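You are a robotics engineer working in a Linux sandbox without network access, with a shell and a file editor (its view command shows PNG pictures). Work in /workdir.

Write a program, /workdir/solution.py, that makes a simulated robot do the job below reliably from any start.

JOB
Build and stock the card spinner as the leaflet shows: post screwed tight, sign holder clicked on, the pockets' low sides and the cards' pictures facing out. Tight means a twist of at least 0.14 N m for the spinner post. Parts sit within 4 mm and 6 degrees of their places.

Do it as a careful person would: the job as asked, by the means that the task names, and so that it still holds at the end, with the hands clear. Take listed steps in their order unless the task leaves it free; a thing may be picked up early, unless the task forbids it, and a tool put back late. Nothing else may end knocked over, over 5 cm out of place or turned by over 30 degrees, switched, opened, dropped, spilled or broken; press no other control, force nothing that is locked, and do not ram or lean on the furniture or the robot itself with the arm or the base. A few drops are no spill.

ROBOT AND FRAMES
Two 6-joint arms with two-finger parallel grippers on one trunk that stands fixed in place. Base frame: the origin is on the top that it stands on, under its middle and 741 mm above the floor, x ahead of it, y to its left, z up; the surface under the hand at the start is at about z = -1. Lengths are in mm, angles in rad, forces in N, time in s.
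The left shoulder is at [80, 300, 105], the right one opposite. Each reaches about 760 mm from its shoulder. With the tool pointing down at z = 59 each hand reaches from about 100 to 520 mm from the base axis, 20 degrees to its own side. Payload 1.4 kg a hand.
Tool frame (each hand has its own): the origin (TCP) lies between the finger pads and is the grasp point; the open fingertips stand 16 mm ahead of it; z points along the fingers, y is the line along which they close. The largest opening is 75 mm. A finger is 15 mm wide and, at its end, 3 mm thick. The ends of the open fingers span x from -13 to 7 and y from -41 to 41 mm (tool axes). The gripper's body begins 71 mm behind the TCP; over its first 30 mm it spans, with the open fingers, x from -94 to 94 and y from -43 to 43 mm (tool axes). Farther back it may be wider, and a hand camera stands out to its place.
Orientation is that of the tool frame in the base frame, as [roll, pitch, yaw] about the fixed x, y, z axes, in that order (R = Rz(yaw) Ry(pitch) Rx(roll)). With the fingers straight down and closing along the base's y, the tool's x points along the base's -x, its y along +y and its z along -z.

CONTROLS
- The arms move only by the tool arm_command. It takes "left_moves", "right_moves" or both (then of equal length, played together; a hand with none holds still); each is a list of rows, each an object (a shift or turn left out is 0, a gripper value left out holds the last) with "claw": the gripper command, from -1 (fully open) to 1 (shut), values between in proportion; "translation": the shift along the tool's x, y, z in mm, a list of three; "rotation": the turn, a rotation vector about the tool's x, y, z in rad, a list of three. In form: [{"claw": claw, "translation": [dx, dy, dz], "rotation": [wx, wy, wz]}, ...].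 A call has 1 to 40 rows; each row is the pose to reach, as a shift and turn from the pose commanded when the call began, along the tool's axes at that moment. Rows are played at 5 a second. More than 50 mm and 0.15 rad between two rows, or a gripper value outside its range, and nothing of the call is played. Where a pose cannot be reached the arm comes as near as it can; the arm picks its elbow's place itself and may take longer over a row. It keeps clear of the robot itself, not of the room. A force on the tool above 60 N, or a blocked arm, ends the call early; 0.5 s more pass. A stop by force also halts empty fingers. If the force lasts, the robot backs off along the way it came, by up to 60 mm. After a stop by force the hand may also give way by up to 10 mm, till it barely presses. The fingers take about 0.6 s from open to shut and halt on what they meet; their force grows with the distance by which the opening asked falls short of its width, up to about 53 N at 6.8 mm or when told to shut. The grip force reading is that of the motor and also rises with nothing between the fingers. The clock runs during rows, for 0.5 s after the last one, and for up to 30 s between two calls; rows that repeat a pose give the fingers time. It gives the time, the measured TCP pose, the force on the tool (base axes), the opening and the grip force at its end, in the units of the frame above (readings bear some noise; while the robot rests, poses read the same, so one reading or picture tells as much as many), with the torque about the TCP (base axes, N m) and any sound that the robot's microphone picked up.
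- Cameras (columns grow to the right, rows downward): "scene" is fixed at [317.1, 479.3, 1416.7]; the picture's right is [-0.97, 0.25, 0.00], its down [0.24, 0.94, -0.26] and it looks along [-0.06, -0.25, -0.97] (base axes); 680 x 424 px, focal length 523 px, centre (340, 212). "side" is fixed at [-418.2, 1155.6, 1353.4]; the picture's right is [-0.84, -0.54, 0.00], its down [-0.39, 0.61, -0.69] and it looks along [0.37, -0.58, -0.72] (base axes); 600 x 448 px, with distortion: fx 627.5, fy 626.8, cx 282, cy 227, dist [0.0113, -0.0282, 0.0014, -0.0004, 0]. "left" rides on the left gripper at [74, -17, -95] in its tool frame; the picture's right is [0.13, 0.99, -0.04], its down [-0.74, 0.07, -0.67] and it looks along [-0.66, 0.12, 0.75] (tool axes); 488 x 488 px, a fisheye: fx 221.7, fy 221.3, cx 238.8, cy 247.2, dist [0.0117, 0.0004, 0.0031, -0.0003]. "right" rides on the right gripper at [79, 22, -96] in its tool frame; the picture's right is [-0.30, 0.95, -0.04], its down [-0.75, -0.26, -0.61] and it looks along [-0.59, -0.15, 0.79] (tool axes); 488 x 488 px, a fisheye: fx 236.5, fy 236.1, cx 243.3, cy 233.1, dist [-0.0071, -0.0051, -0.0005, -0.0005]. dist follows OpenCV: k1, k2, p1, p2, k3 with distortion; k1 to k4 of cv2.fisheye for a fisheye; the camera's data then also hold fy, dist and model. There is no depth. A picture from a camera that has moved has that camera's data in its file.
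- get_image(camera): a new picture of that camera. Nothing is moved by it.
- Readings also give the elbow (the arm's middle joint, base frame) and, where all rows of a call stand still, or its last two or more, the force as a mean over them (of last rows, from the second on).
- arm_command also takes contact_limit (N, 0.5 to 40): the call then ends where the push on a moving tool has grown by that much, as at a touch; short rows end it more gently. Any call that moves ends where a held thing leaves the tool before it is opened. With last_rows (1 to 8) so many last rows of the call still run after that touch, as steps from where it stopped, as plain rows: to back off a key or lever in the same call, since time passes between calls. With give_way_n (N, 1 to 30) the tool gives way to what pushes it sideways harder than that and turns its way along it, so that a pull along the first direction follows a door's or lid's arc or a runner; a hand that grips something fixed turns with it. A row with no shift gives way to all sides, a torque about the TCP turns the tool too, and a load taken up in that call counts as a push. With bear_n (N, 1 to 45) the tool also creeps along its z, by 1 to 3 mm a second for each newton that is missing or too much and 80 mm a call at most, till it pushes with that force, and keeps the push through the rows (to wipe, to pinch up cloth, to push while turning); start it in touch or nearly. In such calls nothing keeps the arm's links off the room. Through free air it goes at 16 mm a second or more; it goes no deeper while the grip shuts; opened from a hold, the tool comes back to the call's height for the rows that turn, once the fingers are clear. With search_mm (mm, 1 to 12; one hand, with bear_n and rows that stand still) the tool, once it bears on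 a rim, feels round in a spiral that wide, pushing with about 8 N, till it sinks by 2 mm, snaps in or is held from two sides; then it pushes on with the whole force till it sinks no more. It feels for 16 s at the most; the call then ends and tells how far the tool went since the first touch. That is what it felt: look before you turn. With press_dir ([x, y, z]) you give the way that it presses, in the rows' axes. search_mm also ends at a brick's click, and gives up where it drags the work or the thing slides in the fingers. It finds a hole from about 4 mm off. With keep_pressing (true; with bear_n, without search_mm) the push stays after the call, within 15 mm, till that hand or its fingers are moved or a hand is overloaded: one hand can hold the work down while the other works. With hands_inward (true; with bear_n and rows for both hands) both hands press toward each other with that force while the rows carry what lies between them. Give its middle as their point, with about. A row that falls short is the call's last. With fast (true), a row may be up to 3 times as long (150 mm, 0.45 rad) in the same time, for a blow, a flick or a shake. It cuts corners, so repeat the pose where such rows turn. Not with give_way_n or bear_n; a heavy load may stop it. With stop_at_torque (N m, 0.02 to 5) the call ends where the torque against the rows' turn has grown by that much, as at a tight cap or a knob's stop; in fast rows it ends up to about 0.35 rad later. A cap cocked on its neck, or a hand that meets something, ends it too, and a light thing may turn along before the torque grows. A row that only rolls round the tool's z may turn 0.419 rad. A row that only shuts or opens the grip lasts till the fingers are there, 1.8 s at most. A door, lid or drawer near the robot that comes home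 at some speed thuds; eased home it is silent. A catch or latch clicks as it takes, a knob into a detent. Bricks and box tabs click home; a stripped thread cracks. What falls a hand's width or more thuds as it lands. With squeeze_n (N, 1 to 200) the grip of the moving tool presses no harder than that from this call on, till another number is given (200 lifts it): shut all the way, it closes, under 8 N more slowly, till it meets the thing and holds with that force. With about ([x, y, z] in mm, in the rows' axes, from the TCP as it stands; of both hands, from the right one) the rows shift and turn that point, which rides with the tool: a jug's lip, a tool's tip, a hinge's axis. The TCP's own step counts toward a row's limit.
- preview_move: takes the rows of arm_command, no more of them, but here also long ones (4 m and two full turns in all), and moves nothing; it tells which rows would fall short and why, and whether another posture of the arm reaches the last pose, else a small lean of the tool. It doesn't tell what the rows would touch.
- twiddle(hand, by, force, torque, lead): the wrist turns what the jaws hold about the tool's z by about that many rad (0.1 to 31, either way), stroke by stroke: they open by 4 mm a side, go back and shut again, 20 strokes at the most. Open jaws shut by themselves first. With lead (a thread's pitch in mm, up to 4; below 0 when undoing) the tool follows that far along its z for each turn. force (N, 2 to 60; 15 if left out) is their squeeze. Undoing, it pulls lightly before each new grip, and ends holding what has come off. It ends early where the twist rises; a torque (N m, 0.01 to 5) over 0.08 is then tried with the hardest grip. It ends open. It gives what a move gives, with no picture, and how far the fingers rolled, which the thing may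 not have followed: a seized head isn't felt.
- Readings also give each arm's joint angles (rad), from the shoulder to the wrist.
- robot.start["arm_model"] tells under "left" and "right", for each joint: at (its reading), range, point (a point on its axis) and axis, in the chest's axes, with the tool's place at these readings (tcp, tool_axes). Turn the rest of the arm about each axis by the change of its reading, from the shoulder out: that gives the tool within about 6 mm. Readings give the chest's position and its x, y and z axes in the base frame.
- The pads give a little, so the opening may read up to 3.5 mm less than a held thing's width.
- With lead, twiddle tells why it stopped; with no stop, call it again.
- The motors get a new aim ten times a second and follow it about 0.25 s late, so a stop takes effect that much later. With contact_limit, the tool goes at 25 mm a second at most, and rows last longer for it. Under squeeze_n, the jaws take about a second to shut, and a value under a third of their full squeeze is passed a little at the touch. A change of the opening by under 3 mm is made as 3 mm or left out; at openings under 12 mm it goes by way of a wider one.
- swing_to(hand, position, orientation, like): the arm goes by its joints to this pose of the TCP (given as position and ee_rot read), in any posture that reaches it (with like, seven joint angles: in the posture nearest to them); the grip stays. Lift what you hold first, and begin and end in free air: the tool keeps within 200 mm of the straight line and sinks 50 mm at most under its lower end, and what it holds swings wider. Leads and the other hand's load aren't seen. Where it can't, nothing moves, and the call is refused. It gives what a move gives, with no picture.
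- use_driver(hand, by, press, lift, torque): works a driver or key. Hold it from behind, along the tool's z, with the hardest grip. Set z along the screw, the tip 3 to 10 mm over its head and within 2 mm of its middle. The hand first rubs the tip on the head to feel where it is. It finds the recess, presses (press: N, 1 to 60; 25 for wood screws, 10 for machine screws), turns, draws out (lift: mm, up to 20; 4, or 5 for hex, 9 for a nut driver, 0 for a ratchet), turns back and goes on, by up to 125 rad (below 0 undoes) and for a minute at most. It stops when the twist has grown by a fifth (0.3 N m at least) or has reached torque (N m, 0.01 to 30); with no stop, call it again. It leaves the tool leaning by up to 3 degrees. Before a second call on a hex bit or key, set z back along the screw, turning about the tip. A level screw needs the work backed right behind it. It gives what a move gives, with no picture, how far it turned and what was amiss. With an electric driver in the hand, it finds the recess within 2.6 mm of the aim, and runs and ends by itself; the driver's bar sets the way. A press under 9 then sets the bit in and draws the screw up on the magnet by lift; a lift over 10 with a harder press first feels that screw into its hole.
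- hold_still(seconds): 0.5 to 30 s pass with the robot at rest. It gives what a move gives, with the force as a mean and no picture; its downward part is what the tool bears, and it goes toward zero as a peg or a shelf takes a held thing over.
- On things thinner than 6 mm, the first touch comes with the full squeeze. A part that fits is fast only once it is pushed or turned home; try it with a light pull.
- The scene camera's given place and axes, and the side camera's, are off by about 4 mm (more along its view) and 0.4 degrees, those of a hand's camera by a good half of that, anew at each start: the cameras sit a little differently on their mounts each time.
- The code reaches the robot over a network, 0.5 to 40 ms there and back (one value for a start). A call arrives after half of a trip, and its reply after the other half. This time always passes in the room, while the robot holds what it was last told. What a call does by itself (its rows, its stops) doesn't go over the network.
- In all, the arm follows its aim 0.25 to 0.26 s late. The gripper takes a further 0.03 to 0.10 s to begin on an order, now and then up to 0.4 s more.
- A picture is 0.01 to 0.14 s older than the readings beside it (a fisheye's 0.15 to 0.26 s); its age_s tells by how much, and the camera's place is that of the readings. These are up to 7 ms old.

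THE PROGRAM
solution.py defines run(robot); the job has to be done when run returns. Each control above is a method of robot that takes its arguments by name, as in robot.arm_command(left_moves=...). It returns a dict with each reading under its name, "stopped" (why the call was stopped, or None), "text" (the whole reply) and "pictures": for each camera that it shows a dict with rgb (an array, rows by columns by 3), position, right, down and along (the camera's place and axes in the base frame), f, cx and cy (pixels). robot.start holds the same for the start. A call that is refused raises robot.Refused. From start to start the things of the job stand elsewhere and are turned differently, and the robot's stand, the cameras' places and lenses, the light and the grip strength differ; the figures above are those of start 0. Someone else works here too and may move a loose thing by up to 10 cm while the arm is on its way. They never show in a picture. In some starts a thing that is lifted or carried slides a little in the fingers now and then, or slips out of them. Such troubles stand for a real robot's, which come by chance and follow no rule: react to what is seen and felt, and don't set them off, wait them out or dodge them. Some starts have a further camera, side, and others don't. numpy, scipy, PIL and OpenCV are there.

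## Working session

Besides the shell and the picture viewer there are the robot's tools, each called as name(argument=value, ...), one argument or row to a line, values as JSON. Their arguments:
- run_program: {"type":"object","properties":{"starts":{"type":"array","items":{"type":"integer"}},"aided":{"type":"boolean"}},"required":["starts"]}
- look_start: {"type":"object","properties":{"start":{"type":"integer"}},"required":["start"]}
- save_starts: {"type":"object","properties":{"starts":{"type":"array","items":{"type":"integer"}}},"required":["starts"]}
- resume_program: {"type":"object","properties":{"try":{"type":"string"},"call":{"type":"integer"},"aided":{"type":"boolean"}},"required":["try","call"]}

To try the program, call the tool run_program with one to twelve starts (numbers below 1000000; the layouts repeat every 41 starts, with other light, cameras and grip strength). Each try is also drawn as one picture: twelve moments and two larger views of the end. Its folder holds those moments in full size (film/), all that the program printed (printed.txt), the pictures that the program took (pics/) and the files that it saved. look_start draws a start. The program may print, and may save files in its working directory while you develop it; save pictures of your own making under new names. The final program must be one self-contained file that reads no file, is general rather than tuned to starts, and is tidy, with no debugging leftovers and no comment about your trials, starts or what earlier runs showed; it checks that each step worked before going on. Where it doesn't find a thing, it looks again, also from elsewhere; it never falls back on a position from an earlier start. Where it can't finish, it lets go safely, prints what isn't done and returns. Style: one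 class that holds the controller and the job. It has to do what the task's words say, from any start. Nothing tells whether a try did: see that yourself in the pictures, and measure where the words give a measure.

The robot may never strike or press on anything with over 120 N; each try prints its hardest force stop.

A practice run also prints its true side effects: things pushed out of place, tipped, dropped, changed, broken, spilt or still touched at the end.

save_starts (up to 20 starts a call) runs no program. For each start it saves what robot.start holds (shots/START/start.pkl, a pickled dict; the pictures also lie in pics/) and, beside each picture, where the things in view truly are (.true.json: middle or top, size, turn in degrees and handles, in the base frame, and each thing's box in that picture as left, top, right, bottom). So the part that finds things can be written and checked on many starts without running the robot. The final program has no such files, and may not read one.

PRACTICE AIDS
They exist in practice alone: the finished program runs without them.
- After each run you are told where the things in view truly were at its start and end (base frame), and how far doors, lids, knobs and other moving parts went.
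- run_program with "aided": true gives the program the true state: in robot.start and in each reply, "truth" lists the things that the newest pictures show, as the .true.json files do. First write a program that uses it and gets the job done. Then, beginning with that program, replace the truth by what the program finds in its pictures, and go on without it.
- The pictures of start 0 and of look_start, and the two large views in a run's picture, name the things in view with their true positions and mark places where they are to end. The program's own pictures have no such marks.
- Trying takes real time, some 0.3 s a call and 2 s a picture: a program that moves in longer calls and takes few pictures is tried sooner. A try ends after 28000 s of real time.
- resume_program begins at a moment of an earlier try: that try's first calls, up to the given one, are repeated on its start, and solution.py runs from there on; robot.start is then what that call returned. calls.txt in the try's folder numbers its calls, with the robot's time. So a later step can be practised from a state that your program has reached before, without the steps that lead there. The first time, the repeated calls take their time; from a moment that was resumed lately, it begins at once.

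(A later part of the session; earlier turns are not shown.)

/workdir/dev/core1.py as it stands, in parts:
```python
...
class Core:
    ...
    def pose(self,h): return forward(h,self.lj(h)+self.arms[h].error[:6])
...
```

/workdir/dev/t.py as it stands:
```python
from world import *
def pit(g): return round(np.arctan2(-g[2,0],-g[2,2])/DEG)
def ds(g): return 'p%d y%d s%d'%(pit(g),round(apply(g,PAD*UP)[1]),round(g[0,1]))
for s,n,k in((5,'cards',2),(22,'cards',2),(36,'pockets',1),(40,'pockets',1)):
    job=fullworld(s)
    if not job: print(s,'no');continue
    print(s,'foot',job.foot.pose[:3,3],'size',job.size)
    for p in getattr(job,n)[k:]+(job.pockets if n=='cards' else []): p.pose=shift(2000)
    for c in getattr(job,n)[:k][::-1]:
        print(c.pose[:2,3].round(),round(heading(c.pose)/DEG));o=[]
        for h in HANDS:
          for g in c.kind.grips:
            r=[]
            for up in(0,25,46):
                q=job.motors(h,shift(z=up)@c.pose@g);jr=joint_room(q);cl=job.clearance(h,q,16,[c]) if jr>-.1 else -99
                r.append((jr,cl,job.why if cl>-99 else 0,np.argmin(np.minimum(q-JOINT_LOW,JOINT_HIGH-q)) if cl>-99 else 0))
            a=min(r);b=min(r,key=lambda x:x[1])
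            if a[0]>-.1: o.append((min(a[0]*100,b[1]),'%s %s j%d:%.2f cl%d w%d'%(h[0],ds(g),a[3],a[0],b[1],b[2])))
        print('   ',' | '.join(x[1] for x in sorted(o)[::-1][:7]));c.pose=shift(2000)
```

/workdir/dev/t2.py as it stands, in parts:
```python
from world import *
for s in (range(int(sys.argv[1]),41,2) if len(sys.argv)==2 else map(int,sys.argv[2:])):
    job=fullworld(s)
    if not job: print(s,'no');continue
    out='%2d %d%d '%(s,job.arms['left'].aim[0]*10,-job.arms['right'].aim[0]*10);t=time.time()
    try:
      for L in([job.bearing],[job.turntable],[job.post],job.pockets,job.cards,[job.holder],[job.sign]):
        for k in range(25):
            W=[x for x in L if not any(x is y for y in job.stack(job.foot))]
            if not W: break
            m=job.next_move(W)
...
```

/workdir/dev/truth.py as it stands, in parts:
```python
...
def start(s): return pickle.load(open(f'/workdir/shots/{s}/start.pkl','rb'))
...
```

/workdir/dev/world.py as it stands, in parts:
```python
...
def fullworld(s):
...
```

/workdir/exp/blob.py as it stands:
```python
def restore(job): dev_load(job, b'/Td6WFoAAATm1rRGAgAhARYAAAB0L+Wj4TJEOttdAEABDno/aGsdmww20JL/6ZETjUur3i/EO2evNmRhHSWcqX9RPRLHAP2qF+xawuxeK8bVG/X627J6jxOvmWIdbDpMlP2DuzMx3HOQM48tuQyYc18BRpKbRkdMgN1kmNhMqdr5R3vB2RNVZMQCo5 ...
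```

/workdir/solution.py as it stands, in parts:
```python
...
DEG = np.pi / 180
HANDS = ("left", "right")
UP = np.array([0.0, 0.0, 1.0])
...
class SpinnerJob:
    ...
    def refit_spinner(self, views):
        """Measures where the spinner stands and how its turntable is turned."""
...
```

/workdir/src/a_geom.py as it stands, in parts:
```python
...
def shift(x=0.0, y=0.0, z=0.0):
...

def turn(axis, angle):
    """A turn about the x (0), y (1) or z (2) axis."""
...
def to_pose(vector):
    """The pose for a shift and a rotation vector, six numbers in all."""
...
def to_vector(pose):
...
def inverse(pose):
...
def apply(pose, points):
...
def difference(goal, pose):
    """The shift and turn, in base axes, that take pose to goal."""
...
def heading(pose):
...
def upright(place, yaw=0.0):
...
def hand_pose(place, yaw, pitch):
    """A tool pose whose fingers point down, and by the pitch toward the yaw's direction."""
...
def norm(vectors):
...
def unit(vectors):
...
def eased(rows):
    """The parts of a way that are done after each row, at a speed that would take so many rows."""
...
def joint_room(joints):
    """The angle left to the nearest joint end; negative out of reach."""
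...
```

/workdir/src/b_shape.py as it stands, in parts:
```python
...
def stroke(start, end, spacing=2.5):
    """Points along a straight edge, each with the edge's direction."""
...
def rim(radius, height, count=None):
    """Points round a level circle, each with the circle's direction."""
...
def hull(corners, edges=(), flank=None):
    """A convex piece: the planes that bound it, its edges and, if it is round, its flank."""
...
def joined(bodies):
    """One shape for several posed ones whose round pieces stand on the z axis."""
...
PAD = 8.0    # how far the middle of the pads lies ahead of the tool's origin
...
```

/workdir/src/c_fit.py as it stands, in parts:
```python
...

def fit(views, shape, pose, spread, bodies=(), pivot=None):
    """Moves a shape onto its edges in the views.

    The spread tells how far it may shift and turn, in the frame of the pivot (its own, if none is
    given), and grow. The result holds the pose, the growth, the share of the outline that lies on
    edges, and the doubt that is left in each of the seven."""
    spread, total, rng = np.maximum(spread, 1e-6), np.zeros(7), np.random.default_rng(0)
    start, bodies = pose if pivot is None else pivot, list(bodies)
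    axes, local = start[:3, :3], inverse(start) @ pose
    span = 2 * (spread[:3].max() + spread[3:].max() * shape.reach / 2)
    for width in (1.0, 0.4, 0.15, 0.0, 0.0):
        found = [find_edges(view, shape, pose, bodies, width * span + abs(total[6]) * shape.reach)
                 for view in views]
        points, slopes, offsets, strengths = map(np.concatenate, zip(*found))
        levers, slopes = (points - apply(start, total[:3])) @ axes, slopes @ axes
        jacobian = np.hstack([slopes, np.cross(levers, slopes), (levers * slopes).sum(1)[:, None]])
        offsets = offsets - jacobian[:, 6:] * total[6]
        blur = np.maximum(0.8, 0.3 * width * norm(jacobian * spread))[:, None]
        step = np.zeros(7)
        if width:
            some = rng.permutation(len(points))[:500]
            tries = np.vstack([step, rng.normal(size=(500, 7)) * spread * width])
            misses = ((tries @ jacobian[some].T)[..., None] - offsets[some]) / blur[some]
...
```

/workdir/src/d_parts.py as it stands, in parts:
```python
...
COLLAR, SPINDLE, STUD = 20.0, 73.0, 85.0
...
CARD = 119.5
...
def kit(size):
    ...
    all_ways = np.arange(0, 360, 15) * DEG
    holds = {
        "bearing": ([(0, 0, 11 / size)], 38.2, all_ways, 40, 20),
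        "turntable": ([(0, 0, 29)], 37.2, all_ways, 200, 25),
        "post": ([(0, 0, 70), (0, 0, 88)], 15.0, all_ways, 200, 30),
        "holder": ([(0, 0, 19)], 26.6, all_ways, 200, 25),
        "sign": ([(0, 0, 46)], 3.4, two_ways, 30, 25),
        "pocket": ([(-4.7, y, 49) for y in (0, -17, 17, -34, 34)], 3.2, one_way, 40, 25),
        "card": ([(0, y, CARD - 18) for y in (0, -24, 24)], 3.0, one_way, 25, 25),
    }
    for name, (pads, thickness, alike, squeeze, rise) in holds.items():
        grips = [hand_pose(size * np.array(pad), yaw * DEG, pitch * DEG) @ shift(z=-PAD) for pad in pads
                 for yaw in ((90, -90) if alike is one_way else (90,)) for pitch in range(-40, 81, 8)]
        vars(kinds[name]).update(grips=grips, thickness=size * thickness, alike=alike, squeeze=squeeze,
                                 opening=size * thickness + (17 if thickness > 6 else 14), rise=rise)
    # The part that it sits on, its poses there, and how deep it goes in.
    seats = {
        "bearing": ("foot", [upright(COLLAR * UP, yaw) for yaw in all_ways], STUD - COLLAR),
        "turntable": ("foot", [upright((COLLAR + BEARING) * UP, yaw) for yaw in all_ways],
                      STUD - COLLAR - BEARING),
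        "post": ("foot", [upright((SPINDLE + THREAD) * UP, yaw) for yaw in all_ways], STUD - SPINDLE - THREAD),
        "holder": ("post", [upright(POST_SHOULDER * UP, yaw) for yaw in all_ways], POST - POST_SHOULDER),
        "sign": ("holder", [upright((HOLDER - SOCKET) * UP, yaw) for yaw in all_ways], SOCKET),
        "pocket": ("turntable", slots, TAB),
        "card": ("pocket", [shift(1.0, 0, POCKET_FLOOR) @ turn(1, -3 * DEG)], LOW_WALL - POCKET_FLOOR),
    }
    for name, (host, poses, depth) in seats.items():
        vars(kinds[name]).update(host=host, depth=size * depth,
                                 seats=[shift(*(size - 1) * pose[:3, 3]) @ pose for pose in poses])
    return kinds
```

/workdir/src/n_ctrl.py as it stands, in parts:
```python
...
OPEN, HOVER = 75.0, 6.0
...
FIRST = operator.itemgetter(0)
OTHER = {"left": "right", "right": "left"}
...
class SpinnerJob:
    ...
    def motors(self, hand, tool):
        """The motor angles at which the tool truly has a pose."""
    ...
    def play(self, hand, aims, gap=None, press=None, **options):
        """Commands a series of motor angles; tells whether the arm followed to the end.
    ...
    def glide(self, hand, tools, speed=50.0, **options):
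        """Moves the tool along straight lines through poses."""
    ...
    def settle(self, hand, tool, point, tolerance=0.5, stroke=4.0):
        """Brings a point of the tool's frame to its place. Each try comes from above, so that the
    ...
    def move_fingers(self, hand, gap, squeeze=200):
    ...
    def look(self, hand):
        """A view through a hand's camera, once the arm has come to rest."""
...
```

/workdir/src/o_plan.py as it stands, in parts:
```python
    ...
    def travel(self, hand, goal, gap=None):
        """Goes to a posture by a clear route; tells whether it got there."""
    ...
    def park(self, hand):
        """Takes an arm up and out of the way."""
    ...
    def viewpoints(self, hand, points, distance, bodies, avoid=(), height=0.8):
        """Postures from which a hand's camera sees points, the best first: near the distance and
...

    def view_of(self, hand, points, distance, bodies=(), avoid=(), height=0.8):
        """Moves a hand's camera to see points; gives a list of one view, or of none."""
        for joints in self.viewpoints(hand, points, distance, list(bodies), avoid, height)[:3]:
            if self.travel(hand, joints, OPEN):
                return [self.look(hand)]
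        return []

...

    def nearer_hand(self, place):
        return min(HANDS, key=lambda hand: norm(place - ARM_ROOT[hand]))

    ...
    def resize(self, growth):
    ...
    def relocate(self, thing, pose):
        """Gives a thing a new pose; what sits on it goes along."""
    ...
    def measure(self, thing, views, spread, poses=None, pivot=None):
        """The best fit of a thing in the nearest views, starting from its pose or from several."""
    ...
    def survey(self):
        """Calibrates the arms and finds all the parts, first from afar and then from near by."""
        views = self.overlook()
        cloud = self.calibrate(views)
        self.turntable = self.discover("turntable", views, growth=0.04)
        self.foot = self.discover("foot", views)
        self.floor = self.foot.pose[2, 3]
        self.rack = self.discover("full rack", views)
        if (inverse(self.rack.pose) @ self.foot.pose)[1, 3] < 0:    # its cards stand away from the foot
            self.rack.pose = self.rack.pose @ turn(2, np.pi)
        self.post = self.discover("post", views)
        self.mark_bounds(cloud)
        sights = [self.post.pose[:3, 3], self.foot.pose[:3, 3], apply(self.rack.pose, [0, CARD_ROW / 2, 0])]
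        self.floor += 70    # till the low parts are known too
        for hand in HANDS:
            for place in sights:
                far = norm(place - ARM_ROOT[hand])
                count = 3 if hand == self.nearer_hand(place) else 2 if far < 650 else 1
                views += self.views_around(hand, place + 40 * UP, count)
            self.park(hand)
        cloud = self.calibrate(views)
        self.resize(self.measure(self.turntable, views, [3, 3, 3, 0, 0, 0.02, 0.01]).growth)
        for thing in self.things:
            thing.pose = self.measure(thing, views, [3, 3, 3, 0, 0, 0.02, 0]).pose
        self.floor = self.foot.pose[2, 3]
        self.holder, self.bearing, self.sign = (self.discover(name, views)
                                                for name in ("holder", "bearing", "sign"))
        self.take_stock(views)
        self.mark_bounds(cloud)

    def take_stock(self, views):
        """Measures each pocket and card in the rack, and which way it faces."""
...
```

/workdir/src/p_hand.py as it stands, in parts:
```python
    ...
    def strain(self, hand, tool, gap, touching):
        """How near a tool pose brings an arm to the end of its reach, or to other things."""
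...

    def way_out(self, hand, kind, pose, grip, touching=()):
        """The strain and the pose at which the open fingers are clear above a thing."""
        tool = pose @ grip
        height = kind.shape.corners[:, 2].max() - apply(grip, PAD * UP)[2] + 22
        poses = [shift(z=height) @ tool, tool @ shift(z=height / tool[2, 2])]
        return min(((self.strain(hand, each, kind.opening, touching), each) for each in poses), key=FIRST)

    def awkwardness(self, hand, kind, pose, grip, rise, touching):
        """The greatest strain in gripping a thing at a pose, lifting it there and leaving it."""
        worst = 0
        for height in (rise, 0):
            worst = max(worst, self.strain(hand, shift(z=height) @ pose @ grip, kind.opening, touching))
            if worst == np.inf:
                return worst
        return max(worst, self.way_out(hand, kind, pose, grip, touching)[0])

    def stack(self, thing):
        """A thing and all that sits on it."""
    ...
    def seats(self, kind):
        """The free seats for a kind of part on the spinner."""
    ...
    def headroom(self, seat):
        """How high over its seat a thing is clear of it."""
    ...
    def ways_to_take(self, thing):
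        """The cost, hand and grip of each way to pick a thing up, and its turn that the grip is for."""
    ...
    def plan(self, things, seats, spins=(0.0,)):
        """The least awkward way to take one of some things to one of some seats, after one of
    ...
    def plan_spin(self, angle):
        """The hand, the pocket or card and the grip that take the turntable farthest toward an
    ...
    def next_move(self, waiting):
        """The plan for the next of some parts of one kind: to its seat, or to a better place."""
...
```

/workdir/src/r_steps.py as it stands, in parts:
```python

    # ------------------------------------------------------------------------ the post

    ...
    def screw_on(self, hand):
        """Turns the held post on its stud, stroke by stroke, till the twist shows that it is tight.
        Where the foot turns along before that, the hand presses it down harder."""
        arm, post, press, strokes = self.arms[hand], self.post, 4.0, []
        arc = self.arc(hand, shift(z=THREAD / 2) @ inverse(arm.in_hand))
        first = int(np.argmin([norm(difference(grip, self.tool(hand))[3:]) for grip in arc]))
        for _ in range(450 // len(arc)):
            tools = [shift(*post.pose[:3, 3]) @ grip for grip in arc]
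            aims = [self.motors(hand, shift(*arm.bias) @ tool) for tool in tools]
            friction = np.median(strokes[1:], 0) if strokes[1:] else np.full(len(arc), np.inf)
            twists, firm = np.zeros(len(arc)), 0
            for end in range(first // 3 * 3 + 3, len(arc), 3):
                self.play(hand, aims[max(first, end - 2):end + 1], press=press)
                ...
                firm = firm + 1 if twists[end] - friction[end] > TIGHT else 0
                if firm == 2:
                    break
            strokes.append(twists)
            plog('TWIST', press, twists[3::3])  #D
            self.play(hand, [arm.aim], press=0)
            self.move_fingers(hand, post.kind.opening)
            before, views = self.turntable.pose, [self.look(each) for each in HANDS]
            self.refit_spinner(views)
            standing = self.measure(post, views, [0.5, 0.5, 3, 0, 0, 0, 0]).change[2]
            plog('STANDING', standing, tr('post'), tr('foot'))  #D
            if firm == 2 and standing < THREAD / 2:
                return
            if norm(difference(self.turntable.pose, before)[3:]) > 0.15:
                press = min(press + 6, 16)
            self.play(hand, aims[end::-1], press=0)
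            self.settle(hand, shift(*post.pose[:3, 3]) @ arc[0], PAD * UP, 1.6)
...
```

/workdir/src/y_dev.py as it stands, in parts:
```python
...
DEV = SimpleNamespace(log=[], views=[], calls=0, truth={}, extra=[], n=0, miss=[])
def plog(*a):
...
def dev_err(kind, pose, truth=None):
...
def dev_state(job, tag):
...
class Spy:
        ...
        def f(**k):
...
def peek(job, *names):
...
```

```bash
cd /workdir/dev; sed -i "s/((5,'cards',2),(22,'cards',2),(36,'pockets',1),(40,'pockets',1))/((5,'cards',3),(22,'cards',3))/; s/for h in HANDS:/for h in ['left']:/" t.py; python3 t.py | cut -c1-220
```

```text
5 foot [376.49 -93.45  -0.26] size 1.0225726141078837
[ 266. -369.] 169
    l p72 y-25 s-1 j2:0.36 cl9 w7 | l p80 y-25 s-1 j4:0.68 cl9 w7 | l p80 y0 s-1 j2:0.48 cl8 w7
[ 214. -352.] 169
    l p64 y-25 s-1 j2:0.47 cl7 w6 | l p80 y-25 s-1 j4:0.75 cl7 w6 | l p72 y-25 s-1 j4:0.77 cl7 w6 | l p80 y0 s-1 j4:0.77 cl2 w6 | l p72 y0 s-1 j2:0.61 cl2 w6 | l p72 y25 s-1 j2:0.31 cl0 w7 | l p80 y25 s-1 j2:0.68 cl-3 w7
[ 167. -343.] 169
    l p64 y-25 s-1 j0:0.73 cl17 w4 | l p72 y-25 s-1 j0:0.74 cl17 w4 | l p80 y-25 s-1 j0:0.75 cl15 w0 | l p56 y-25 s-1 j2:0.30 cl12 w4 | l p64 y0 s-1 j2:0.53 cl8 w4 | l p72 y0 s-1 j0:0.72 cl6 w4 | l p80 y0 s-1 j0:0.73 cl4
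22 foot [371.16 -59.96  -0.17] size 0.9387551867219918
[ 267. -352.] 168
    l p72 y-23 s-1 j2:0.57 cl4 w7 | l p80 y-23 s-1 j4:0.64 cl0 w0 | l p80 y23 s-1 j2:0.45 cl0 w7 | l p72 y0 s-1 j2:0.31 cl0 w7 | l p80 y0 s-1 j4:0.67 cl0 w7
[ 224. -343.] 168
    l p72 y-23 s-1 j4:0.73 cl4 w6 | l p64 y-23 s-1 j2:0.54 cl3 w6 | l p80 y-23 s-1 j4:0.71 cl0 w0 | l p72 y23 s-1 j2:0.46 cl-1 w6 | l p80 y23 s-1 j4:0.75 cl-1 w6 | l p72 y0 s-1 j2:0.68 cl-1 w6 | l p80 y0 s-1 j4:0.73 cl-1
[ 182. -334.] 168
    l p64 y-23 s-1 j0:0.77 cl30 w4 | l p56 y-23 s-1 j2:0.40 cl29 w4 | l p72 y-23 s-1 j0:0.78 cl18 w0 | l p72 y0 s-1 j0:0.76 cl16 w6 | l p64 y0 s-1 j2:0.61 cl16 w6 | l p64 y23 s-1 j2:0.34 cl10 w6 | l p72 y23 s-1 j2:0.73 c
```

```bash
cd /workdir/dev; rm -f v.png; ls ../shots/5/pics ../shots/22/pics | grep png; python3 - <<'E'
import cv2,numpy as np
ims=[]
for s in (5,22):
    im=cv2.imread(f'../shots/{s}/pics/000_scene.png');ims.append(cv2.resize(im,(int(im.shape[1]*480/im.shape[0]),480)))
cv2.imwrite('v.png',np.hstack(ims))
E
```

```text
000_left.png
000_right.png
000_scene.png
000_side.png
000_left.png
000_right.png
000_scene.png
000_side.png
```

View /workdir/dev/v.png

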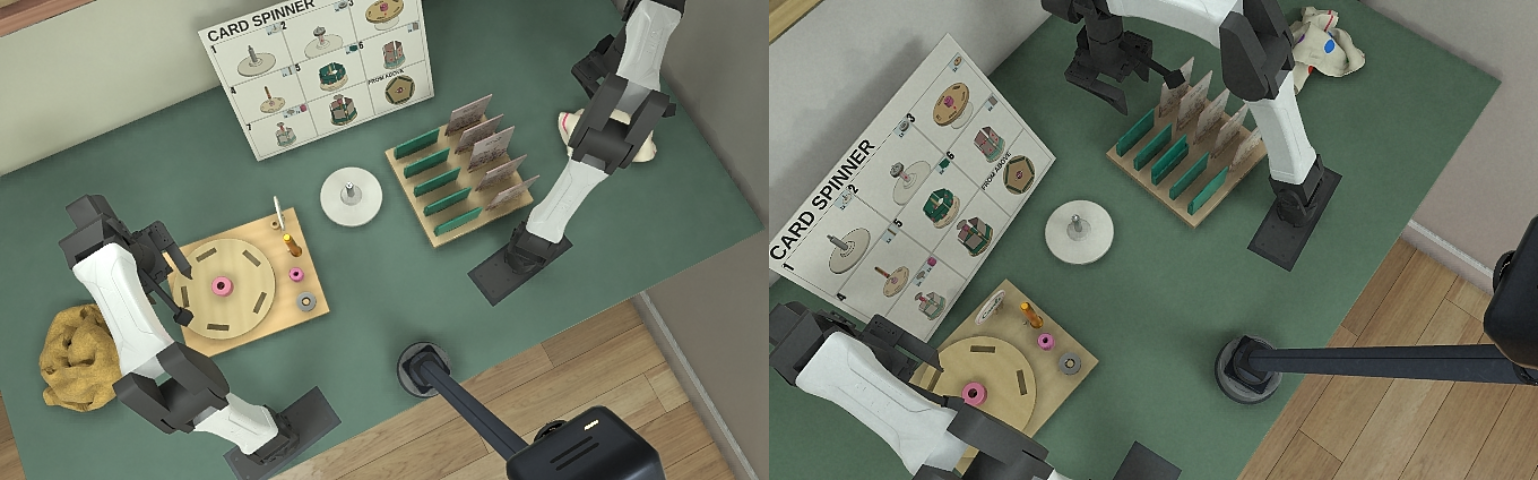

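```bash
cd /workdir/dev; cat > t.py <<'E'
from world import *
for s in(5,22):
    job=fullworld(s);z=job.size
    for c in job.cards[:3]:
        o=''
        for ln in(-4,4,10,16):
          o+=' | lean %d:'%ln
          for d in(-22,18,45):
            P=upright(c.pose[:3,3],heading(c.pose))@turn(1,ln*DEG)
            o+=' %.2f'%max(joint_room(job.motors('right',P@hand_pose(z*np.array([0,y,CARD-d]),yw*DEG,p*DEG)@shift(z=-PAD))) for y in(-33,-24,0,24,33) for yw in(90,-90) for p in range(-24,40,8))
        print(s,c.pose[:2,3].round(),o)
    for L in([job.bearing],[job.turntable],[job.post],job.pockets):
        for t in L: st=job.seats(t.kind)[0];t.pose=st.on.pose@st.pose;t.on=st.on
    for c in job.cards:
        W=[w for w in job.ways_to_take(c) if w[0]<99];p=job.plan([c],job.seats(c.kind),np.arange(-36,37,12)*DEG)
        print(len(W),[(round(w[0],1),w[1][0]) for w in W[:4]],p.cost)
E
python3 t.py | sed 's/np.float64//g'
```

```text
5 [ 167. -343.]  | lean -4: -0.07 0.07 0.17 | lean 4: -0.02 0.12 0.22 | lean 10: 0.02 0.15 0.24 | lean 16: 0.06 0.16 0.25
5 [ 214. -352.]  | lean -4: -0.03 0.12 0.23 | lean 4: 0.05 0.20 0.30 | lean 10: 0.09 0.24 0.35 | lean 16: 0.14 0.28 0.39
5 [ 266. -369.]  | lean -4: 0.00 0.16 0.27 | lean 4: 0.11 0.27 0.38 | lean 10: 0.19 0.35 0.46 | lean 16: 0.26 0.42 0.53
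7 [((3.8), 'l'), ((3.9), 'l'), ((4.0), 'l'), ((4.6), 'l')] 3.821531485085813
6 [((4.1), 'l'), ((4.2), 'l'), ((4.3), 'l'), ((4.9), 'l')] 4.0876104287845125
0 [] inf
1 [((4.9), 'l')] 4.895123403417746
0 [] inf
22 [ 182. -334.]  | lean -4: -0.04 0.10 0.20 | lean 4: 0.01 0.14 0.24 | lean 10: 0.04 0.17 0.26 | lean 16: 0.06 0.18 0.27
22 [ 224. -343.]  | lean -4: 0.01 0.15 0.25 | lean 4: 0.08 0.22 0.32 | lean 10: 0.12 0.27 0.37 | lean 16: 0.16 0.30 0.41
22 [ 267. -352.]  | lean -4: 0.03 0.18 0.28 | lean 4: 0.13 0.28 0.38 | lean 10: 0.20 0.35 0.46 | lean 16: 0.26 0.41 0.52
3 [((4.5), 'l'), ((4.9), 'l'), ((4.9), 'l')] 4.465927662345434
2 [((4.8), 'l'), ((4.9), 'l')] 4.7861235749019375
1 [((5.3), 'l')] 5.2855455432671095
0 [] inf
0 [] inf
```

```bash
cd /workdir; python3 - <<'E'
p='src/p_hand.py';s=open(p).read()
a=s.index("    def way_out");b=s.index("    def awkwardness")
s=s[:a]+'''    def way_out(self, hand, kind, pose, grip, touching=()):
        """The strain and the pose at which the open fingers are clear of a thing: above it, drawn
        back from it, or beside it."""
        tool = pose @ grip
        height = kind.shape.corners[:, 2].max() - apply(grip, PAD * UP)[2] + 22
        width = 18 - apply(inverse(grip), kind.shape.corners)[:, 0].min()
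        ways = [(0.0, height * UP), (0.0, tool[:3, 2] * height / tool[2, 2]),
                (1.0, -width * unit(tool[:3, 0] * [1, 1, 0]) / abs(tool[2, 2]))]
        best = np.inf, shift(z=height) @ tool
        for detour, way in ways:
            if detour < best[0]:
                clear = shift(*way) @ tool
                best = min(best, (detour + self.strain(hand, clear, kind.opening, touching), clear), key=FIRST)
        return best

'''+s[b:]
open(p,'w').write(s)
p='src/d_parts.py';s=open(p).read()
s=s.replace("([(0, y, CARD - 18) for y in (0, -24, 24)], 3.0, one_way, 25, 25)","([(0, y, CARD - z) for y in (0, -24, 24) for z in (18, 38)], 3.0, one_way, 25, 22)").replace("range(-40, 81, 8)","range(-40, 73, 8)")
open(p,'w').write(s)
E
cd dev; export OMP_NUM_THREADS=1 OPENBLAS_NUM_THREADS=1; (timeout 570 python3 t2.py x 5 34 27 > o0.txt 2>&1 &  timeout 570 python3 t2.py x 22 4 26 > o1.txt 2>&1; wait); cat o0.txt o1.txt | sort -n
```

```text
 4 99 l1|l1|l1|r1l1r1(60)r1(144)r1|r3(-36)r2l3(c126/132)r3(c84)r2|l1|l1| 26
 5 99 r1|l1|r1|r1r1(96)r0r1l1|r3l4(-60)r3(-72)r2(-72)r3|r1|l2| 20
22 99 l1|l1|r1|r1r1(84)r0r1(138/144)r0|r3r3r4(c72)r3(72)l4|r1|l2| 22
26 99 l1|l0|l1|r0r1r1(-156)r0r1|r2l2(-60)r2(-60)r3(c-84)r2|l1|l3| 25
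27 99 l0|l0|l1|l1l1r1r2(-108)r2|r3l2(-48)r3r2>rackl2(c113/132)l4|l1|l1| 43
34 99 l1|l1|l1|l1r1l2r2(-72)r1|r3(48)r3(72)r3(72)r3(c72)r2|l1|l1| 27
```

```bash
cd /workdir; sed -n '/^def hull/,/^PAD/p' src/b_shape.py
```

```text
def hull(corners, edges=(), flank=None):
    """A convex piece: the planes that bound it, its edges and, if it is round, its flank."""
    planes = np.unique(ConvexHull(corners).equations.round(5), axis=0)
    return SimpleNamespace(planes=planes, corners=np.asarray(corners, float), edges=list(edges),
                           flank=flank)


def box(xs, ys, zs):
    corners = np.array(list(itertools.product(xs, ys, zs)), float)
    return hull(corners, [stroke(a, b) for a, b in itertools.combinations(corners, 2)
                          if (a != b).sum() == 1])


def drum(radius, bottom, top, top_radius=None):
    ends = [(radius, bottom), (top_radius or radius, top)]
    return hull(np.vstack([rim(*end, 24)[:, :3] for end in ends]), [rim(*end) for end in ends], ends)


def bounded(corners, **fields):
    """A shape with the ball that holds its corners."""
    middle = (corners.min(0) + corners.max(0)) / 2
    return SimpleNamespace(corners=corners, middle=middle, reach=norm(corners - middle).max(), **fields)


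def shape_of(pieces, marks=()):
    """A thing's shape, from convex pieces and the edges of its holes and prints."""
    shape = bounded(np.vstack([piece.corners for piece in pieces]),
                    planes=np.vstack([piece.planes for piece in pieces]),
                    firsts=np.cumsum([0] + [len(piece.planes) for piece in pieces[:-1]]),
                    flanks=[piece.flank for piece in pieces if piece.flank])
    edges = np.vstack([np.zeros((0, 6))] + [edge for piece in pieces for edge in piece.edges])
    edges = edges[np.unique(edges[:, :3].round(1), axis=0, return_index=True)[1]]
    across = unit(np.cross(edges[:, 3:], [0.3, 0.5, 0.8]))
    solid = sum(distance_to(shape, edges[:, :3] + np.cos(angle) * across
                            + np.sin(angle) * np.cross(across, edges[:, 3:])) < 0
                for angle in np.arange(12) * np.pi / 6)
    shape.edges = np.vstack([edges[(solid != 6) & (solid != 12)], *marks])    # without the seams
    return shape


def scaled(shape, size):
    return bounded(shape.corners * size, planes=shape.planes * [1, 1, 1, size], firsts=shape.firsts,
                   flanks=np.multiply(shape.flanks, size), edges=shape.edges * [size, size, size, 1, 1, 1])


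def joined(bodies):
    """One shape for several posed ones whose round pieces stand on the z axis."""
    starts = np.cumsum([0] + [len(shape.planes) for shape, _ in bodies])
    return bounded(np.vstack([apply(pose, shape.corners) for shape, pose in bodies]),
                   planes=np.vstack([shape.planes @ inverse(pose) for shape, pose in bodies]),
                   firsts=np.concatenate([shape.firsts + at for (shape, _), at in zip(bodies, starts)]),
                   flanks=[flank + [0, pose[2, 3]] for shape, pose in bodies for flank in shape.flanks],
                   edges=np.vstack([moved(pose, shape.edges) for shape, pose in bodies]))


def distance_to(shape, points):
    """How far outside a shape points lie that are given in its frame."""
    outside = points @ shape.planes[:, :3].T + shape.planes[:, 3]
    return np.maximum.reduceat(outside, shape.firsts, axis=-1).min(-1)


def hidden(points, eye, bodies):
    """Which points cannot be seen from the eye for the bodies, each a shape and its pose."""
    result = np.zeros(len(points), bool)
    ways, lengths = unit(points - eye), norm(points - eye)
    for shape, pose in bodies:
        middle = apply(pose, shape.middle) - eye
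        near = ~result & (norm(ways * np.clip(ways @ middle, 0, lengths)[:, None] - middle) < shape.reach)
        if near.any():
            outside = shape.planes[:, :3] @ apply(inverse(pose), eye) + shape.planes[:, 3] + 0.1
            slope = ways[near] @ pose[:3, :3] @ shape.planes[:, :3].T + 1e-9
            crossing = -outside / slope
            enter = np.maximum.reduceat(np.where(slope < 0, crossing, 0), shape.firsts, axis=1)
            leave = np.minimum.reduceat(np.where(slope > 0, crossing, np.inf), shape.firsts, axis=1)
            result[near] = (enter < np.minimum(leave, lengths[near, None])).any(1)
    return result


def outline(shape, eye):
    """A shape's edges and the silhouettes of its round pieces, for an eye in its frame."""
    edges = [shape.edges]
    for (low_radius, low), (high_radius, high) in shape.flanks:
        radius = low_radius + (high_radius - low_radius) * (eye[2] - low) / (high - low)
        if abs(radius) < norm(eye[:2]):
            for side in (-1, 1):
                angle = np.arctan2(eye[1], eye[0]) + side * np.arccos(radius / norm(eye[:2]))
                way = np.array([np.cos(angle), np.sin(angle), 0])
                edges.append(stroke(low_radius * way + low * UP, high_radius * way + high * UP))
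    return np.vstack(edges)


PAD = 8.0    # how far the middle of the pads lies ahead of the tool's origin
```

```bash
cd /workdir; python3 - <<'E'
p='src/b_shape.py';s=open(p).read()
s=s.replace('''    ends = [(radius, bottom), (top_radius or radius, top)]
    return hull(np.vstack([rim(*end, 24)[:, :3] for end in ends]), [rim(*end) for end in ends], ends)''','''    ends = [(radius, bottom), (top_radius or radius, top)]
    return hull(np.vstack([rim(*end, 24)[:, :3] for end in ends]), [rim(*end) for end in ends],
                [(0, 0, height, radius) for radius, height in ends])''')
s=s.replace('''if it is round, its flank."""''','''if it is round, its flank: the middle
    and the radius at each end."""''')
s=s.replace('"""One shape for several posed ones whose round pieces stand on the z axis."""','"""One shape for several posed ones."""')
s=s.replace("flanks=[flank + [0, pose[2, 3]] for shape, pose in bodies for flank in shape.flanks],","flanks=[np.c_[apply(pose, flank[:, :3]), flank[:, 3]]\n                           for shape, pose in bodies for flank in shape.flanks],")
a=s.index("    for (low_radius, low)");b=s.index("    return np.vstack(edges)\n")
s=s[:a]+'''    for flank in shape.flanks:
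        (low, high), radii = flank[:, :3], flank[:, 3]
        part = (eye - low) @ (high - low) / norm(high - low) ** 2
        out = eye - low - part * (high - low)
        cosine = (radii[0] + part * (radii[1] - radii[0])) / (norm(out) + 1e-9)
        for side in (-1, 1) if abs(cosine) < 1 else ():
            way = cosine * unit(out) + side * np.sqrt(1 - cosine ** 2) * unit(np.cross(high - low, out))
            edges.append(stroke(low + radii[0] * way, high + radii[1] * way))
'''+s[b:]
open(p,'w').write(s)
p='src/c_fit.py';s=open(p).read()
s=s.replace("def fit(views, shape, pose, spread, bodies=(), pivot=None):","def fit(views, shape, pose, spread, bodies=(), pivot=None, within=np.inf):")
s=s.replace("given), and grow. The result holds the pose, the growth, the share of the outline that lies on\n    edges, and the doubt that is left in each of the seven.","given), and grow; only edges within a distance of the pivot count. The result holds the pose,\n    the growth, and the share of the outline that lies on edges.")
s=s.replace("        points, slopes, offsets, strengths = map(np.concatenate, zip(*found))\n","        found = [np.concatenate(each) for each in zip(*found)]\n        points, slopes, offsets, strengths = (each[norm(found[0] - start[:3, 3]) < within] for each in found)\n")
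open(p,'w').write(s)
p='src/o_plan.py';s=open(p).read()
s=s.replace("        self.take_stock(views)\n","        self.board = SimpleNamespace(kind=SimpleNamespace(name=\"board\"), pose=self.turntable.pose, on=None)\n        self.take_stock(views)\n")
open(p,'w').write(s)
E
cat > src/q_job.py <<'E'

    # ------------------------------------------------------------------------ handling a part

    def root(self, thing):
        return self.root(thing.on) if thing.on else thing

    def as_one(self, thing):
        """The shape, in a thing's frame, of all that it is joined to, and the other bodies."""
        parts = self.stack(self.root(thing))
        return joined([(part.kind.shape, inverse(thing.pose) @ part.pose) for part in parts]), self.bodies(*parts)

    def refit_stack(self, root, views):
        """Measures where the rack or the spinner stands, and how the turntable is turned."""
        turning = self.turntable.on is root
        base = self.turntable if turning else root
        shape, bodies = self.as_one(base)
        found = [fit(views, shape, base.pose @ turn(2, angle * DEG), [2, 2, 0.3, 0, 0, 0.01 + 0.04 * turning, 0], bodies)
                 for angle in ((0, -10, 10, -20, 20, -31, 31) if turning else (0,))]
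        shares = np.array([f.share for f in found])  #D
        found = max(found, key=lambda each: each.share)
        plog('stack', [v.call for v in views], shares, found.count, 'moved', (difference(found.pose, base.pose) * [1, 1, 1, 57, 57, 57])[[0, 1, 2, 5]].round(1), dev_err(base.kind, found.pose))  #D
        if found.count > 80 and found.share > 0.3:
            self.relocate(root, shift(*difference(found.pose, base.pose)[:3]) @ root.pose)
            self.relocate(base, found.pose)
            return True
        return False

    def refit(self, thing, views):
        """Measures a standing thing afresh; tells whether it is still there."""
        flat, leaning = len(thing.kind.yaws) > 1, thing.kind.name == "card"
        found = self.measure(thing, views, [1.2, 1.2, 0.5, 0, 0.03 * leaning, 0.015 * flat, 0])
        if found.share > 0.2:
            self.relocate(thing, found.pose)
        return found.share > 0.2

    def check_hold(self, hand, kind):
        """Makes sure that the fingers are as far apart as a kind of part is thick."""
        if not max(kind.thickness - 4, 1) < self.arms[hand].gap < kind.thickness + 2.5:
            raise RuntimeError(f"the {kind.name} is not between the fingers")

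    def take_hold(self, hand, thing, grip):
        """Grips a thing, after a last look at it."""
        arm, kind = self.arms[hand], thing.kind
        clear = inverse(thing.pose) @ self.way_out(hand, kind, thing.pose, grip, [thing])[1]
        if not self.travel(hand, self.motors(hand, thing.pose @ clear), kind.opening):
            raise RuntimeError(f"there is no way to the {kind.name}")
        if not self.refit(thing, [self.look(hand)]):
            raise RuntimeError(f"the {kind.name} is no longer where it was")
        self.settle(hand, thing.pose @ clear, PAD * UP, 1.5)
        self.glide(hand, [shift(z=4) @ thing.pose @ grip])
        self.settle(hand, thing.pose @ grip, PAD * UP, 0.8)
        self.move_fingers(hand, 0, kind.squeeze)
        self.check_hold(hand, kind)
        slip = to_vector(inverse(self.tool(hand)) @ thing.pose @ grip)
        arm.held, arm.in_hand = thing, to_pose(slip * [1, 0, 1, 0, 1, 0]) @ inverse(grip)

    def sight_in(self, hand, seat, hands):
        """Measures the pose of a held thing against its seat, by the cameras of some hands."""
        arm = self.arms[hand]
        thing, views = arm.held, [self.look(each) for each in hands]
        self.check_hold(hand, thing.kind)
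        thing.pose = self.tool(hand) @ arm.in_hand
        if not any(self.refit_stack(self.root(seat.on), [view]) for view in views):
            raise RuntimeError(f"the {seat.on.kind.name} is no longer where it was")
        mouth, (shape, bodies) = seat.on.pose @ seat.pose @ shift(z=seat.depth), self.as_one(seat.on)
        for view, (spread, within) in itertools.product(views, ((2.0, np.inf), (0.6, 65))):
            seen = fit([view], shape, seat.on.pose, [spread] * 3 + [0] * 4, bodies, mouth, within)
            plog('  anchor', view.hand, seen.share, seen.count, difference(seat.on.pose, seen.pose)[:3].round(1))  #D
            view.pose = shift(*difference(seat.on.pose, seen.pose)[:3]) @ view.pose
        if seat.on.kind.name == "pocket":
            seat.on.pose = self.measure(seat.on, views, [0.5, 0.5, 0, 0, 0, 0.015, 0]).pose
        turning = 0.03 * (thing is self.turntable)
        found = self.measure(thing, views, [1.5, 0.8, 1.5, 0.006, 0.025, 0.006 + turning, 0],
                             pivot=self.tool(hand) @ shift(z=PAD))
        thing.pose, arm.in_hand = found.pose, inverse(self.tool(hand)) @ found.pose

    def seen_from(self, goal, hand):
        """Where a held thing is, in the frame of its goal."""
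        return (inverse(goal) @ self.tool(hand) @ self.arms[hand].in_hand)[:3, 3]

    def line_up(self, hand, seat, hands):
        """Brings a held thing just over the mouth of its seat."""
        arm = self.arms[hand]
        hover = seat.pose @ shift(arm.held.kind.stand_off, 0, seat.depth + HOVER)
        for _ in range(3):
            self.sight_in(hand, seat, hands)
            miss = difference(arm.held.pose, seat.on.pose @ hover)
            if norm(miss * [1, 1, 0.3, 30, 30, 30]) < 1.2:
                break
            self.settle(hand, seat.on.pose @ hover @ inverse(arm.in_hand), arm.in_hand[:3, 3], 0.6)

    def lower(self, hand, goal, depth):
        """Lowers a held thing into its seat. Where it comes down on the rim, it tries again a
        little to the sides. Tells whether it got in."""
        arm, height = self.arms[hand], depth + HOVER - 4
        grip = inverse(arm.in_hand)
        for x, y in SEARCH:
            place, aim = goal @ shift(x - arm.held.kind.stand_off / 5, y), height + 4
            self.glide(hand, [place @ shift(z=aim) @ grip], 30)
            while height - aim < 6 and aim > -12:
                aim -= 5
                self.glide(hand, [place @ shift(z=aim) @ grip], 20)
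                height = self.seen_from(goal, hand)[2]
            plog('PECK', arm.held.kind.name, x, y, self.seen_from(goal, hand).round(1), 'aim', aim, 'depth', depth)  #D
            if height < np.clip(depth / 2, 3.3, 5):
                self.glide(hand, [self.tool(hand) @ shift(z=1.5)], 30)
                return True
        return False

    def insert(self, hand, seat):
        """Carries a held thing to its seat and puts it in, with the other hand watching."""
        arm, thing = self.arms[hand], self.arms[hand].held
        above = seat.on.pose @ seat.pose @ shift(thing.kind.stand_off, 0, self.headroom(seat))
        if not self.travel(hand, self.motors(hand, above @ inverse(arm.in_hand))):
            raise RuntimeError(f"there is no way for the {thing.kind.name}")
        self.check_hold(hand, thing.kind)
        thing.pose = self.tool(hand) @ arm.in_hand
        if not seat.depth:
            self.settle(hand, shift(z=-6) @ above @ inverse(arm.in_hand), arm.in_hand[:3, 3], 1.5)
            return self.lower(hand, seat.on.pose @ seat.pose, 0)
        half = min(thing.kind.shape.corners[:, 1].max(), 44) * (thing.kind.name in ("pocket", "card"))
        mouth = apply(seat.on.pose @ seat.pose, [(8, y, seat.depth + 2) for y in (-half, 0, half)])
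        eye = (self.tool(hand) @ arm.mount)[:3, 3]
        watching = self.aim_camera(OTHER[hand], mouth, 180, self.bodies(), [eye], 0.4)
        for _ in range(3):
            self.line_up(hand, seat, (hand, OTHER[hand])[:1 + watching])
            if self.lower(hand, seat.on.pose @ seat.pose, seat.depth):
                return True
            self.glide(hand, [above @ inverse(arm.in_hand)])
        return False

    def let_go(self, hand):
        """Opens the fingers and draws them clear of the thing that they held."""
        arm = self.arms[hand]
        thing, arm.held = arm.held, None
        pose = self.tool(hand) @ arm.in_hand
        self.play(hand, [arm.aim], press=0)
        self.move_fingers(hand, thing.kind.opening)
        self.glide(hand, [self.way_out(hand, thing.kind, pose, inverse(arm.in_hand), [thing, thing.on])[1]])
E
python3 - <<'E'
p='/workdir/src/r_steps.py';s=open(p).read()
s=s.replace("self.refit_spinner(views)","self.refit_stack(self.foot, views)")
s=s.replace('''        arc = self.arc(hand, shift''','''        post.pose = self.foot.pose @ shift(z=self.size * SPINDLE)
        arc = self.arc(hand, shift''').replace("# ------------------------------------------------------------------------ the post","# ------------------------------------------------------------------------ the job's steps")
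s+='''
    def click_on(self, hand):
        """Presses the held holder down, harder and harder, till it clicks."""
        arm, clicked = self.arms[hand], False
        for press in range(3, 49, 3):
            self.play(hand, [arm.aim], press=press)
            plog('PRESS', press, self.seen_from(self.holder.pose, hand), self.reply.get('sound')); peek(self, 'holder', 'post')  #D
            clicked = "click" in self.reply["text"]
            if clicked:
                break
        self.play(hand, [arm.aim], press=0)

    def spin(self, angle):
        """Turns the turntable toward an angle, by a pocket or a card on it."""
        hand, part, grip, steps = self.plan_spin(angle)
        plog('SPIN', hand, part.kind.name, angle / DEG, steps[-1] / DEG)  #D
        seated = part.pose
        self.take_hold(hand, part, grip)
        grip, part.pose = inverse(self.turntable.pose) @ self.tool(hand), seated
        tools = [self.turntable.pose @ turn(2, step) @ grip for step in steps[-1] * eased(1.5 * len(steps))]
        self.play(hand, [self.motors(hand, shift(*self.arms[hand].bias) @ tool) for tool in tools], press=1.5)
        self.relocate(self.turntable, self.turntable.pose @ turn(2, steps[-1]))
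        self.let_go(hand)
        self.refit_stack(self.foot, [self.look(hand)])

    def carry_out(self, move):
        """Takes a part to a seat, makes it fast, and checks that it sits there."""
        hand, thing, seat = move.hand, move.thing, move.seat
        plog('MOVE', thing.kind.name, hand, move.cost, 'to', seat.on.kind.name, 'pitch', round(np.arctan2(-move.grip[2, 0], -move.grip[2, 2]) / DEG), apply(move.grip, PAD * UP).round(), 'call', DEV.calls, 't', self.reply['time_s'])  #D
        self.take_hold(hand, thing, move.grip)
        thing.on = None
        self.glide(hand, [thing.pose @ shift(z=thing.kind.rise) @ move.grip], 30)
        if not self.insert(hand, seat):
            raise RuntimeError(f"the {thing.kind.name} does not go in")
        thing.pose, thing.on = seat.on.pose @ seat.pose, seat.on
        if thing is self.post and seat.on is self.foot:
            self.screw_on(hand)
        if thing is self.holder and seat.on is self.post:
            self.click_on(hand)
        self.let_go(hand)
        views = [self.look(each) for each in HANDS]
        found = self.measure(thing, views, [1.5, 1.5, 3, 0.02, 0.02, 0.02, 0])
        plog('DONE', thing.kind.name, found.share, (found.change[:6] * [1, 1, 1, 57, 57, 57]).round(1), dev_err(thing.kind, thing.pose))  #D

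    def mount(self, parts):
        """Puts all the parts of one kind on the spinner."""
        while waiting := [part for part in parts if self.root(part) is not self.foot]:
            move = self.next_move(waiting)
            if move.spin:
                self.spin(move.spin)
            else:
                self.carry_out(move)
            self.park_both()
            DEV.n += 1; dev_state(self, '%s%d' % (parts[0].kind.name, len(waiting)) + 's' * bool(move.spin))  #D

    def park_both(self):
        for hand in HANDS * 2:
            self.park(hand)

    def build(self):
        self.park_both()
        for parts in ([self.bearing], [self.turntable], [self.post], self.pockets, self.cards,
                      [self.holder], [self.sign]):
            self.mount(parts)
'''
open(p,'w').write(s)
p='/workdir/src/o_plan.py';s=open(p).read()
a=s.index("    def view_of");b=s.index("    def nearer_hand")
s=s[:a]+'''    def aim_camera(self, hand, points, distance, bodies=(), avoid=(), height=0.8):
        """Moves a hand's camera to see points; tells whether it could."""
        postures = self.viewpoints(hand, points, distance, list(bodies), avoid, height)
        return any(self.travel(hand, joints, OPEN) for joints in postures[:3])

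    def views_around(self, hand, place, count, distance=230):
        views = []
        for _ in range(count):
            if self.aim_camera(hand, place[None], distance, avoid=[view.pose[:3, 3] for view in views]):
                views.append(self.look(hand))
        return views

'''+s[b:]
open(p,'w').write(s)
p='/workdir/src/d_parts.py';s=open(p).read()
s=s.replace("update(host=host, depth=size * depth,",'update(host=host, depth=size * depth, stand_off=6.0 * (name == "card"),')
open(p,'w').write(s)
p='/workdir/src/n_ctrl.py';s=open(p).read()
s=s.replace("TIGHT =","SEARCH = 1.5 * np.array([(0, 0), (0, 1), (0, -1), (1, 0), (-1, 0), (1, 1), (-1, -1), (1, -1), (-1, 1), (0, 2), (0, -2)])\nTIGHT =")
open(p,'w').write(s)
E
cat > exp/e9.py <<'E'
def experiment(job):
    restore(job); z = job.size; job.post.on = job.foot
    job.board = SimpleNamespace(kind=SimpleNamespace(name="board"), pose=shift(300, 472, 4), on=None)
    job.build()
E
./build.sh exp/e9.py 023_start0 post
```

```text
023_start0 call 493
```

resume_program(
  try="023_start0",
  call=493,
  aided=true,
)

```text
start 0: the program ran to its end; ended at 893 s after 138 calls; force stops 0; side effects: sp pocket1 is still touched; picture: runs/025_start0/film.png
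truly, at the start (base frame, mm): thrust bearing middle [223.0, 329.0, 13.0], turned -27.0 degrees; spinner turntable middle [300.0, 475.0, 27.0], turned 118.0 degrees; oval sign middle [396.0, 327.0, 40.0], turned 86.0 degrees; card pocket middle [241.0, -55.0, 42.0], turned 90.0 degrees; sleeved greeting middle [245.0, -168.0, 75.0], turned -90.0 degrees; card pocket middle [287.0, -55.0, 42.0], turned 90.0 degrees; sleeved greeting middle [291.0, -168.0, 75.0], turned -90.0 degrees; card pocket middle [334.0, -55.0, 42.0], turned 90.0 degrees; sleeved greeting middle [338.0, -168.0, 75.0], turned -90.0 degrees; card pocket middle [380.0, -55.0, 42.0], turned 89.0 degrees; sleeved greeting middle [384.0, -168.0, 75.0], turned -90.0 degrees; card pocket middle [427.0, -55.0, 42.0], turned 90.0 degrees; sleeved greeting middle [431.0, -168.0, 75.0], turned -90.0 degrees; spinner post middle [331.0, 315.0, 66.0], turned 41.0 degrees; sign holder middle [279.0, 331.0, 22.0], turned 70.0 degrees; spinner foot middle [379.0, 178.0, 42.0], turned -99.0 degrees
truly, at the end (base frame, mm): spinner turntable middle [378.0, 173.0, 48.0], turned -159.0 degrees; oval sign middle [395.0, 326.0, 40.0], turned 86.0 degrees; card pocket middle [351.0, 246.0, 71.0], turned -159.0 degrees; sleeved greeting middle [245.0, -168.0, 75.0], turned -90.0 degrees; card pocket middle [444.0, 210.0, 89.0], turned 127.0 degrees; sleeved greeting middle [291.0, -168.0, 75.0], turned -90.0 degrees; card pocket middle [334.0, -55.0, 42.0], turned 90.0 degrees; sleeved greeting middle [338.0, -168.0, 75.0], turned -90.0 degrees; card pocket middle [380.0, -55.0, 42.0], turned 89.0 degrees; sleeved greeting middle [384.0, -168.0, 75.0], turned -90.0 degrees; card pocket middle [427.0, -55.0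, 42.0], turned 90.0 degrees; sleeved greeting middle [431.0, -168.0, 75.0], turned -90.0 degrees; spinner post middle [379.0, 173.0, 130.0], turned 53.0 degrees; sign holder middle [278.0, 331.0, 22.0], turned 70.0 degrees; spinner foot middle [379.0, 173.0, 42.0], turned -122.0 degrees; card spinner leaflet middle [601.0, 189.0, 131.0], turned -85.0 degrees
eat, (hand, OTHER[hand])[:1 + watching])
    ~~~~~~~~~~~~^^^^^^^^^^^^^^^^^^^^^^^^^^^^^^^^^^^^^^^^^^^^^^^^
  File "solution.py", line 1468, in line_up
    self.sight_in(hand, seat, hands)
    ~~~~~~~~~~~~~^^^^^^^^^^^^^^^^^^^
  File "solution.py", line 1446, in sight_in
    raise RuntimeError(f"the {seat.on.kind.name} is no longer where it was")
RuntimeError: the turntable is no longer where it was
```

```bash
cd /workdir; dev/tt 025 "^[A-Z]|Error"
```

```text
MOVE pocket left 0.42 to turntable pitch 24 -5. 0. 49. call 495 t 710.0
PECK pocket 0 0 -0.1 -0.9 -1.4 aim -7.95 depth 11.05
DONE pocket 0.62 0.1 0.7 -0.1 0.7 0.7 0.1 err -1.9 -4.9 -5. yaw -1 tilt 0.0/0
STATE pocket5 533
MOVE pocket left 0.62 to turntable pitch 32 -5. 0. 49. call 533 t 772.4
PECK pocket 0 0 4.4 -5. 7.3 aim -2.95 depth 11.05
PECK pocket 0 1.5 1.7 -0.6 7.3 aim 1.27 depth 11.05
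PECK pocket 0 -1.5 4.2 -4. 7.4 aim 1.3 depth 11.05
PECK pocket 1.5 0 5.8 -5.6 7.3 aim -3.59 depth 11.05
PECK pocket -1.5 0 5.1 -4.5 7.4 aim -3.66 depth 11.05
PECK pocket 1.5 1.5 5.7 -3.5 7.2 aim -3.59 depth 11.05
PECK pocket -1.5 -1.5 2.1 -2.4 7.4 aim 1.16 depth 11.05
PECK pocket 1.5 -1.5 5.9 -7.1 7.3 aim -3.6 depth 11.05
PECK pocket -1.5 1.5 6.3 -7.5 7.2 aim -3.68 depth 11.05
PECK pocket 0 3 1. 0.9 7.5 aim 1.25 depth 11.05
PECK pocket 0 -3 3.1 -4.3 7.7 aim 1.51 depth 11.05
Traceback most recent call last:
 raise RuntimeErrorf"the {seat.on.kind.name} is no longer where it was"
RuntimeError: the turntable is no longer where it was
```

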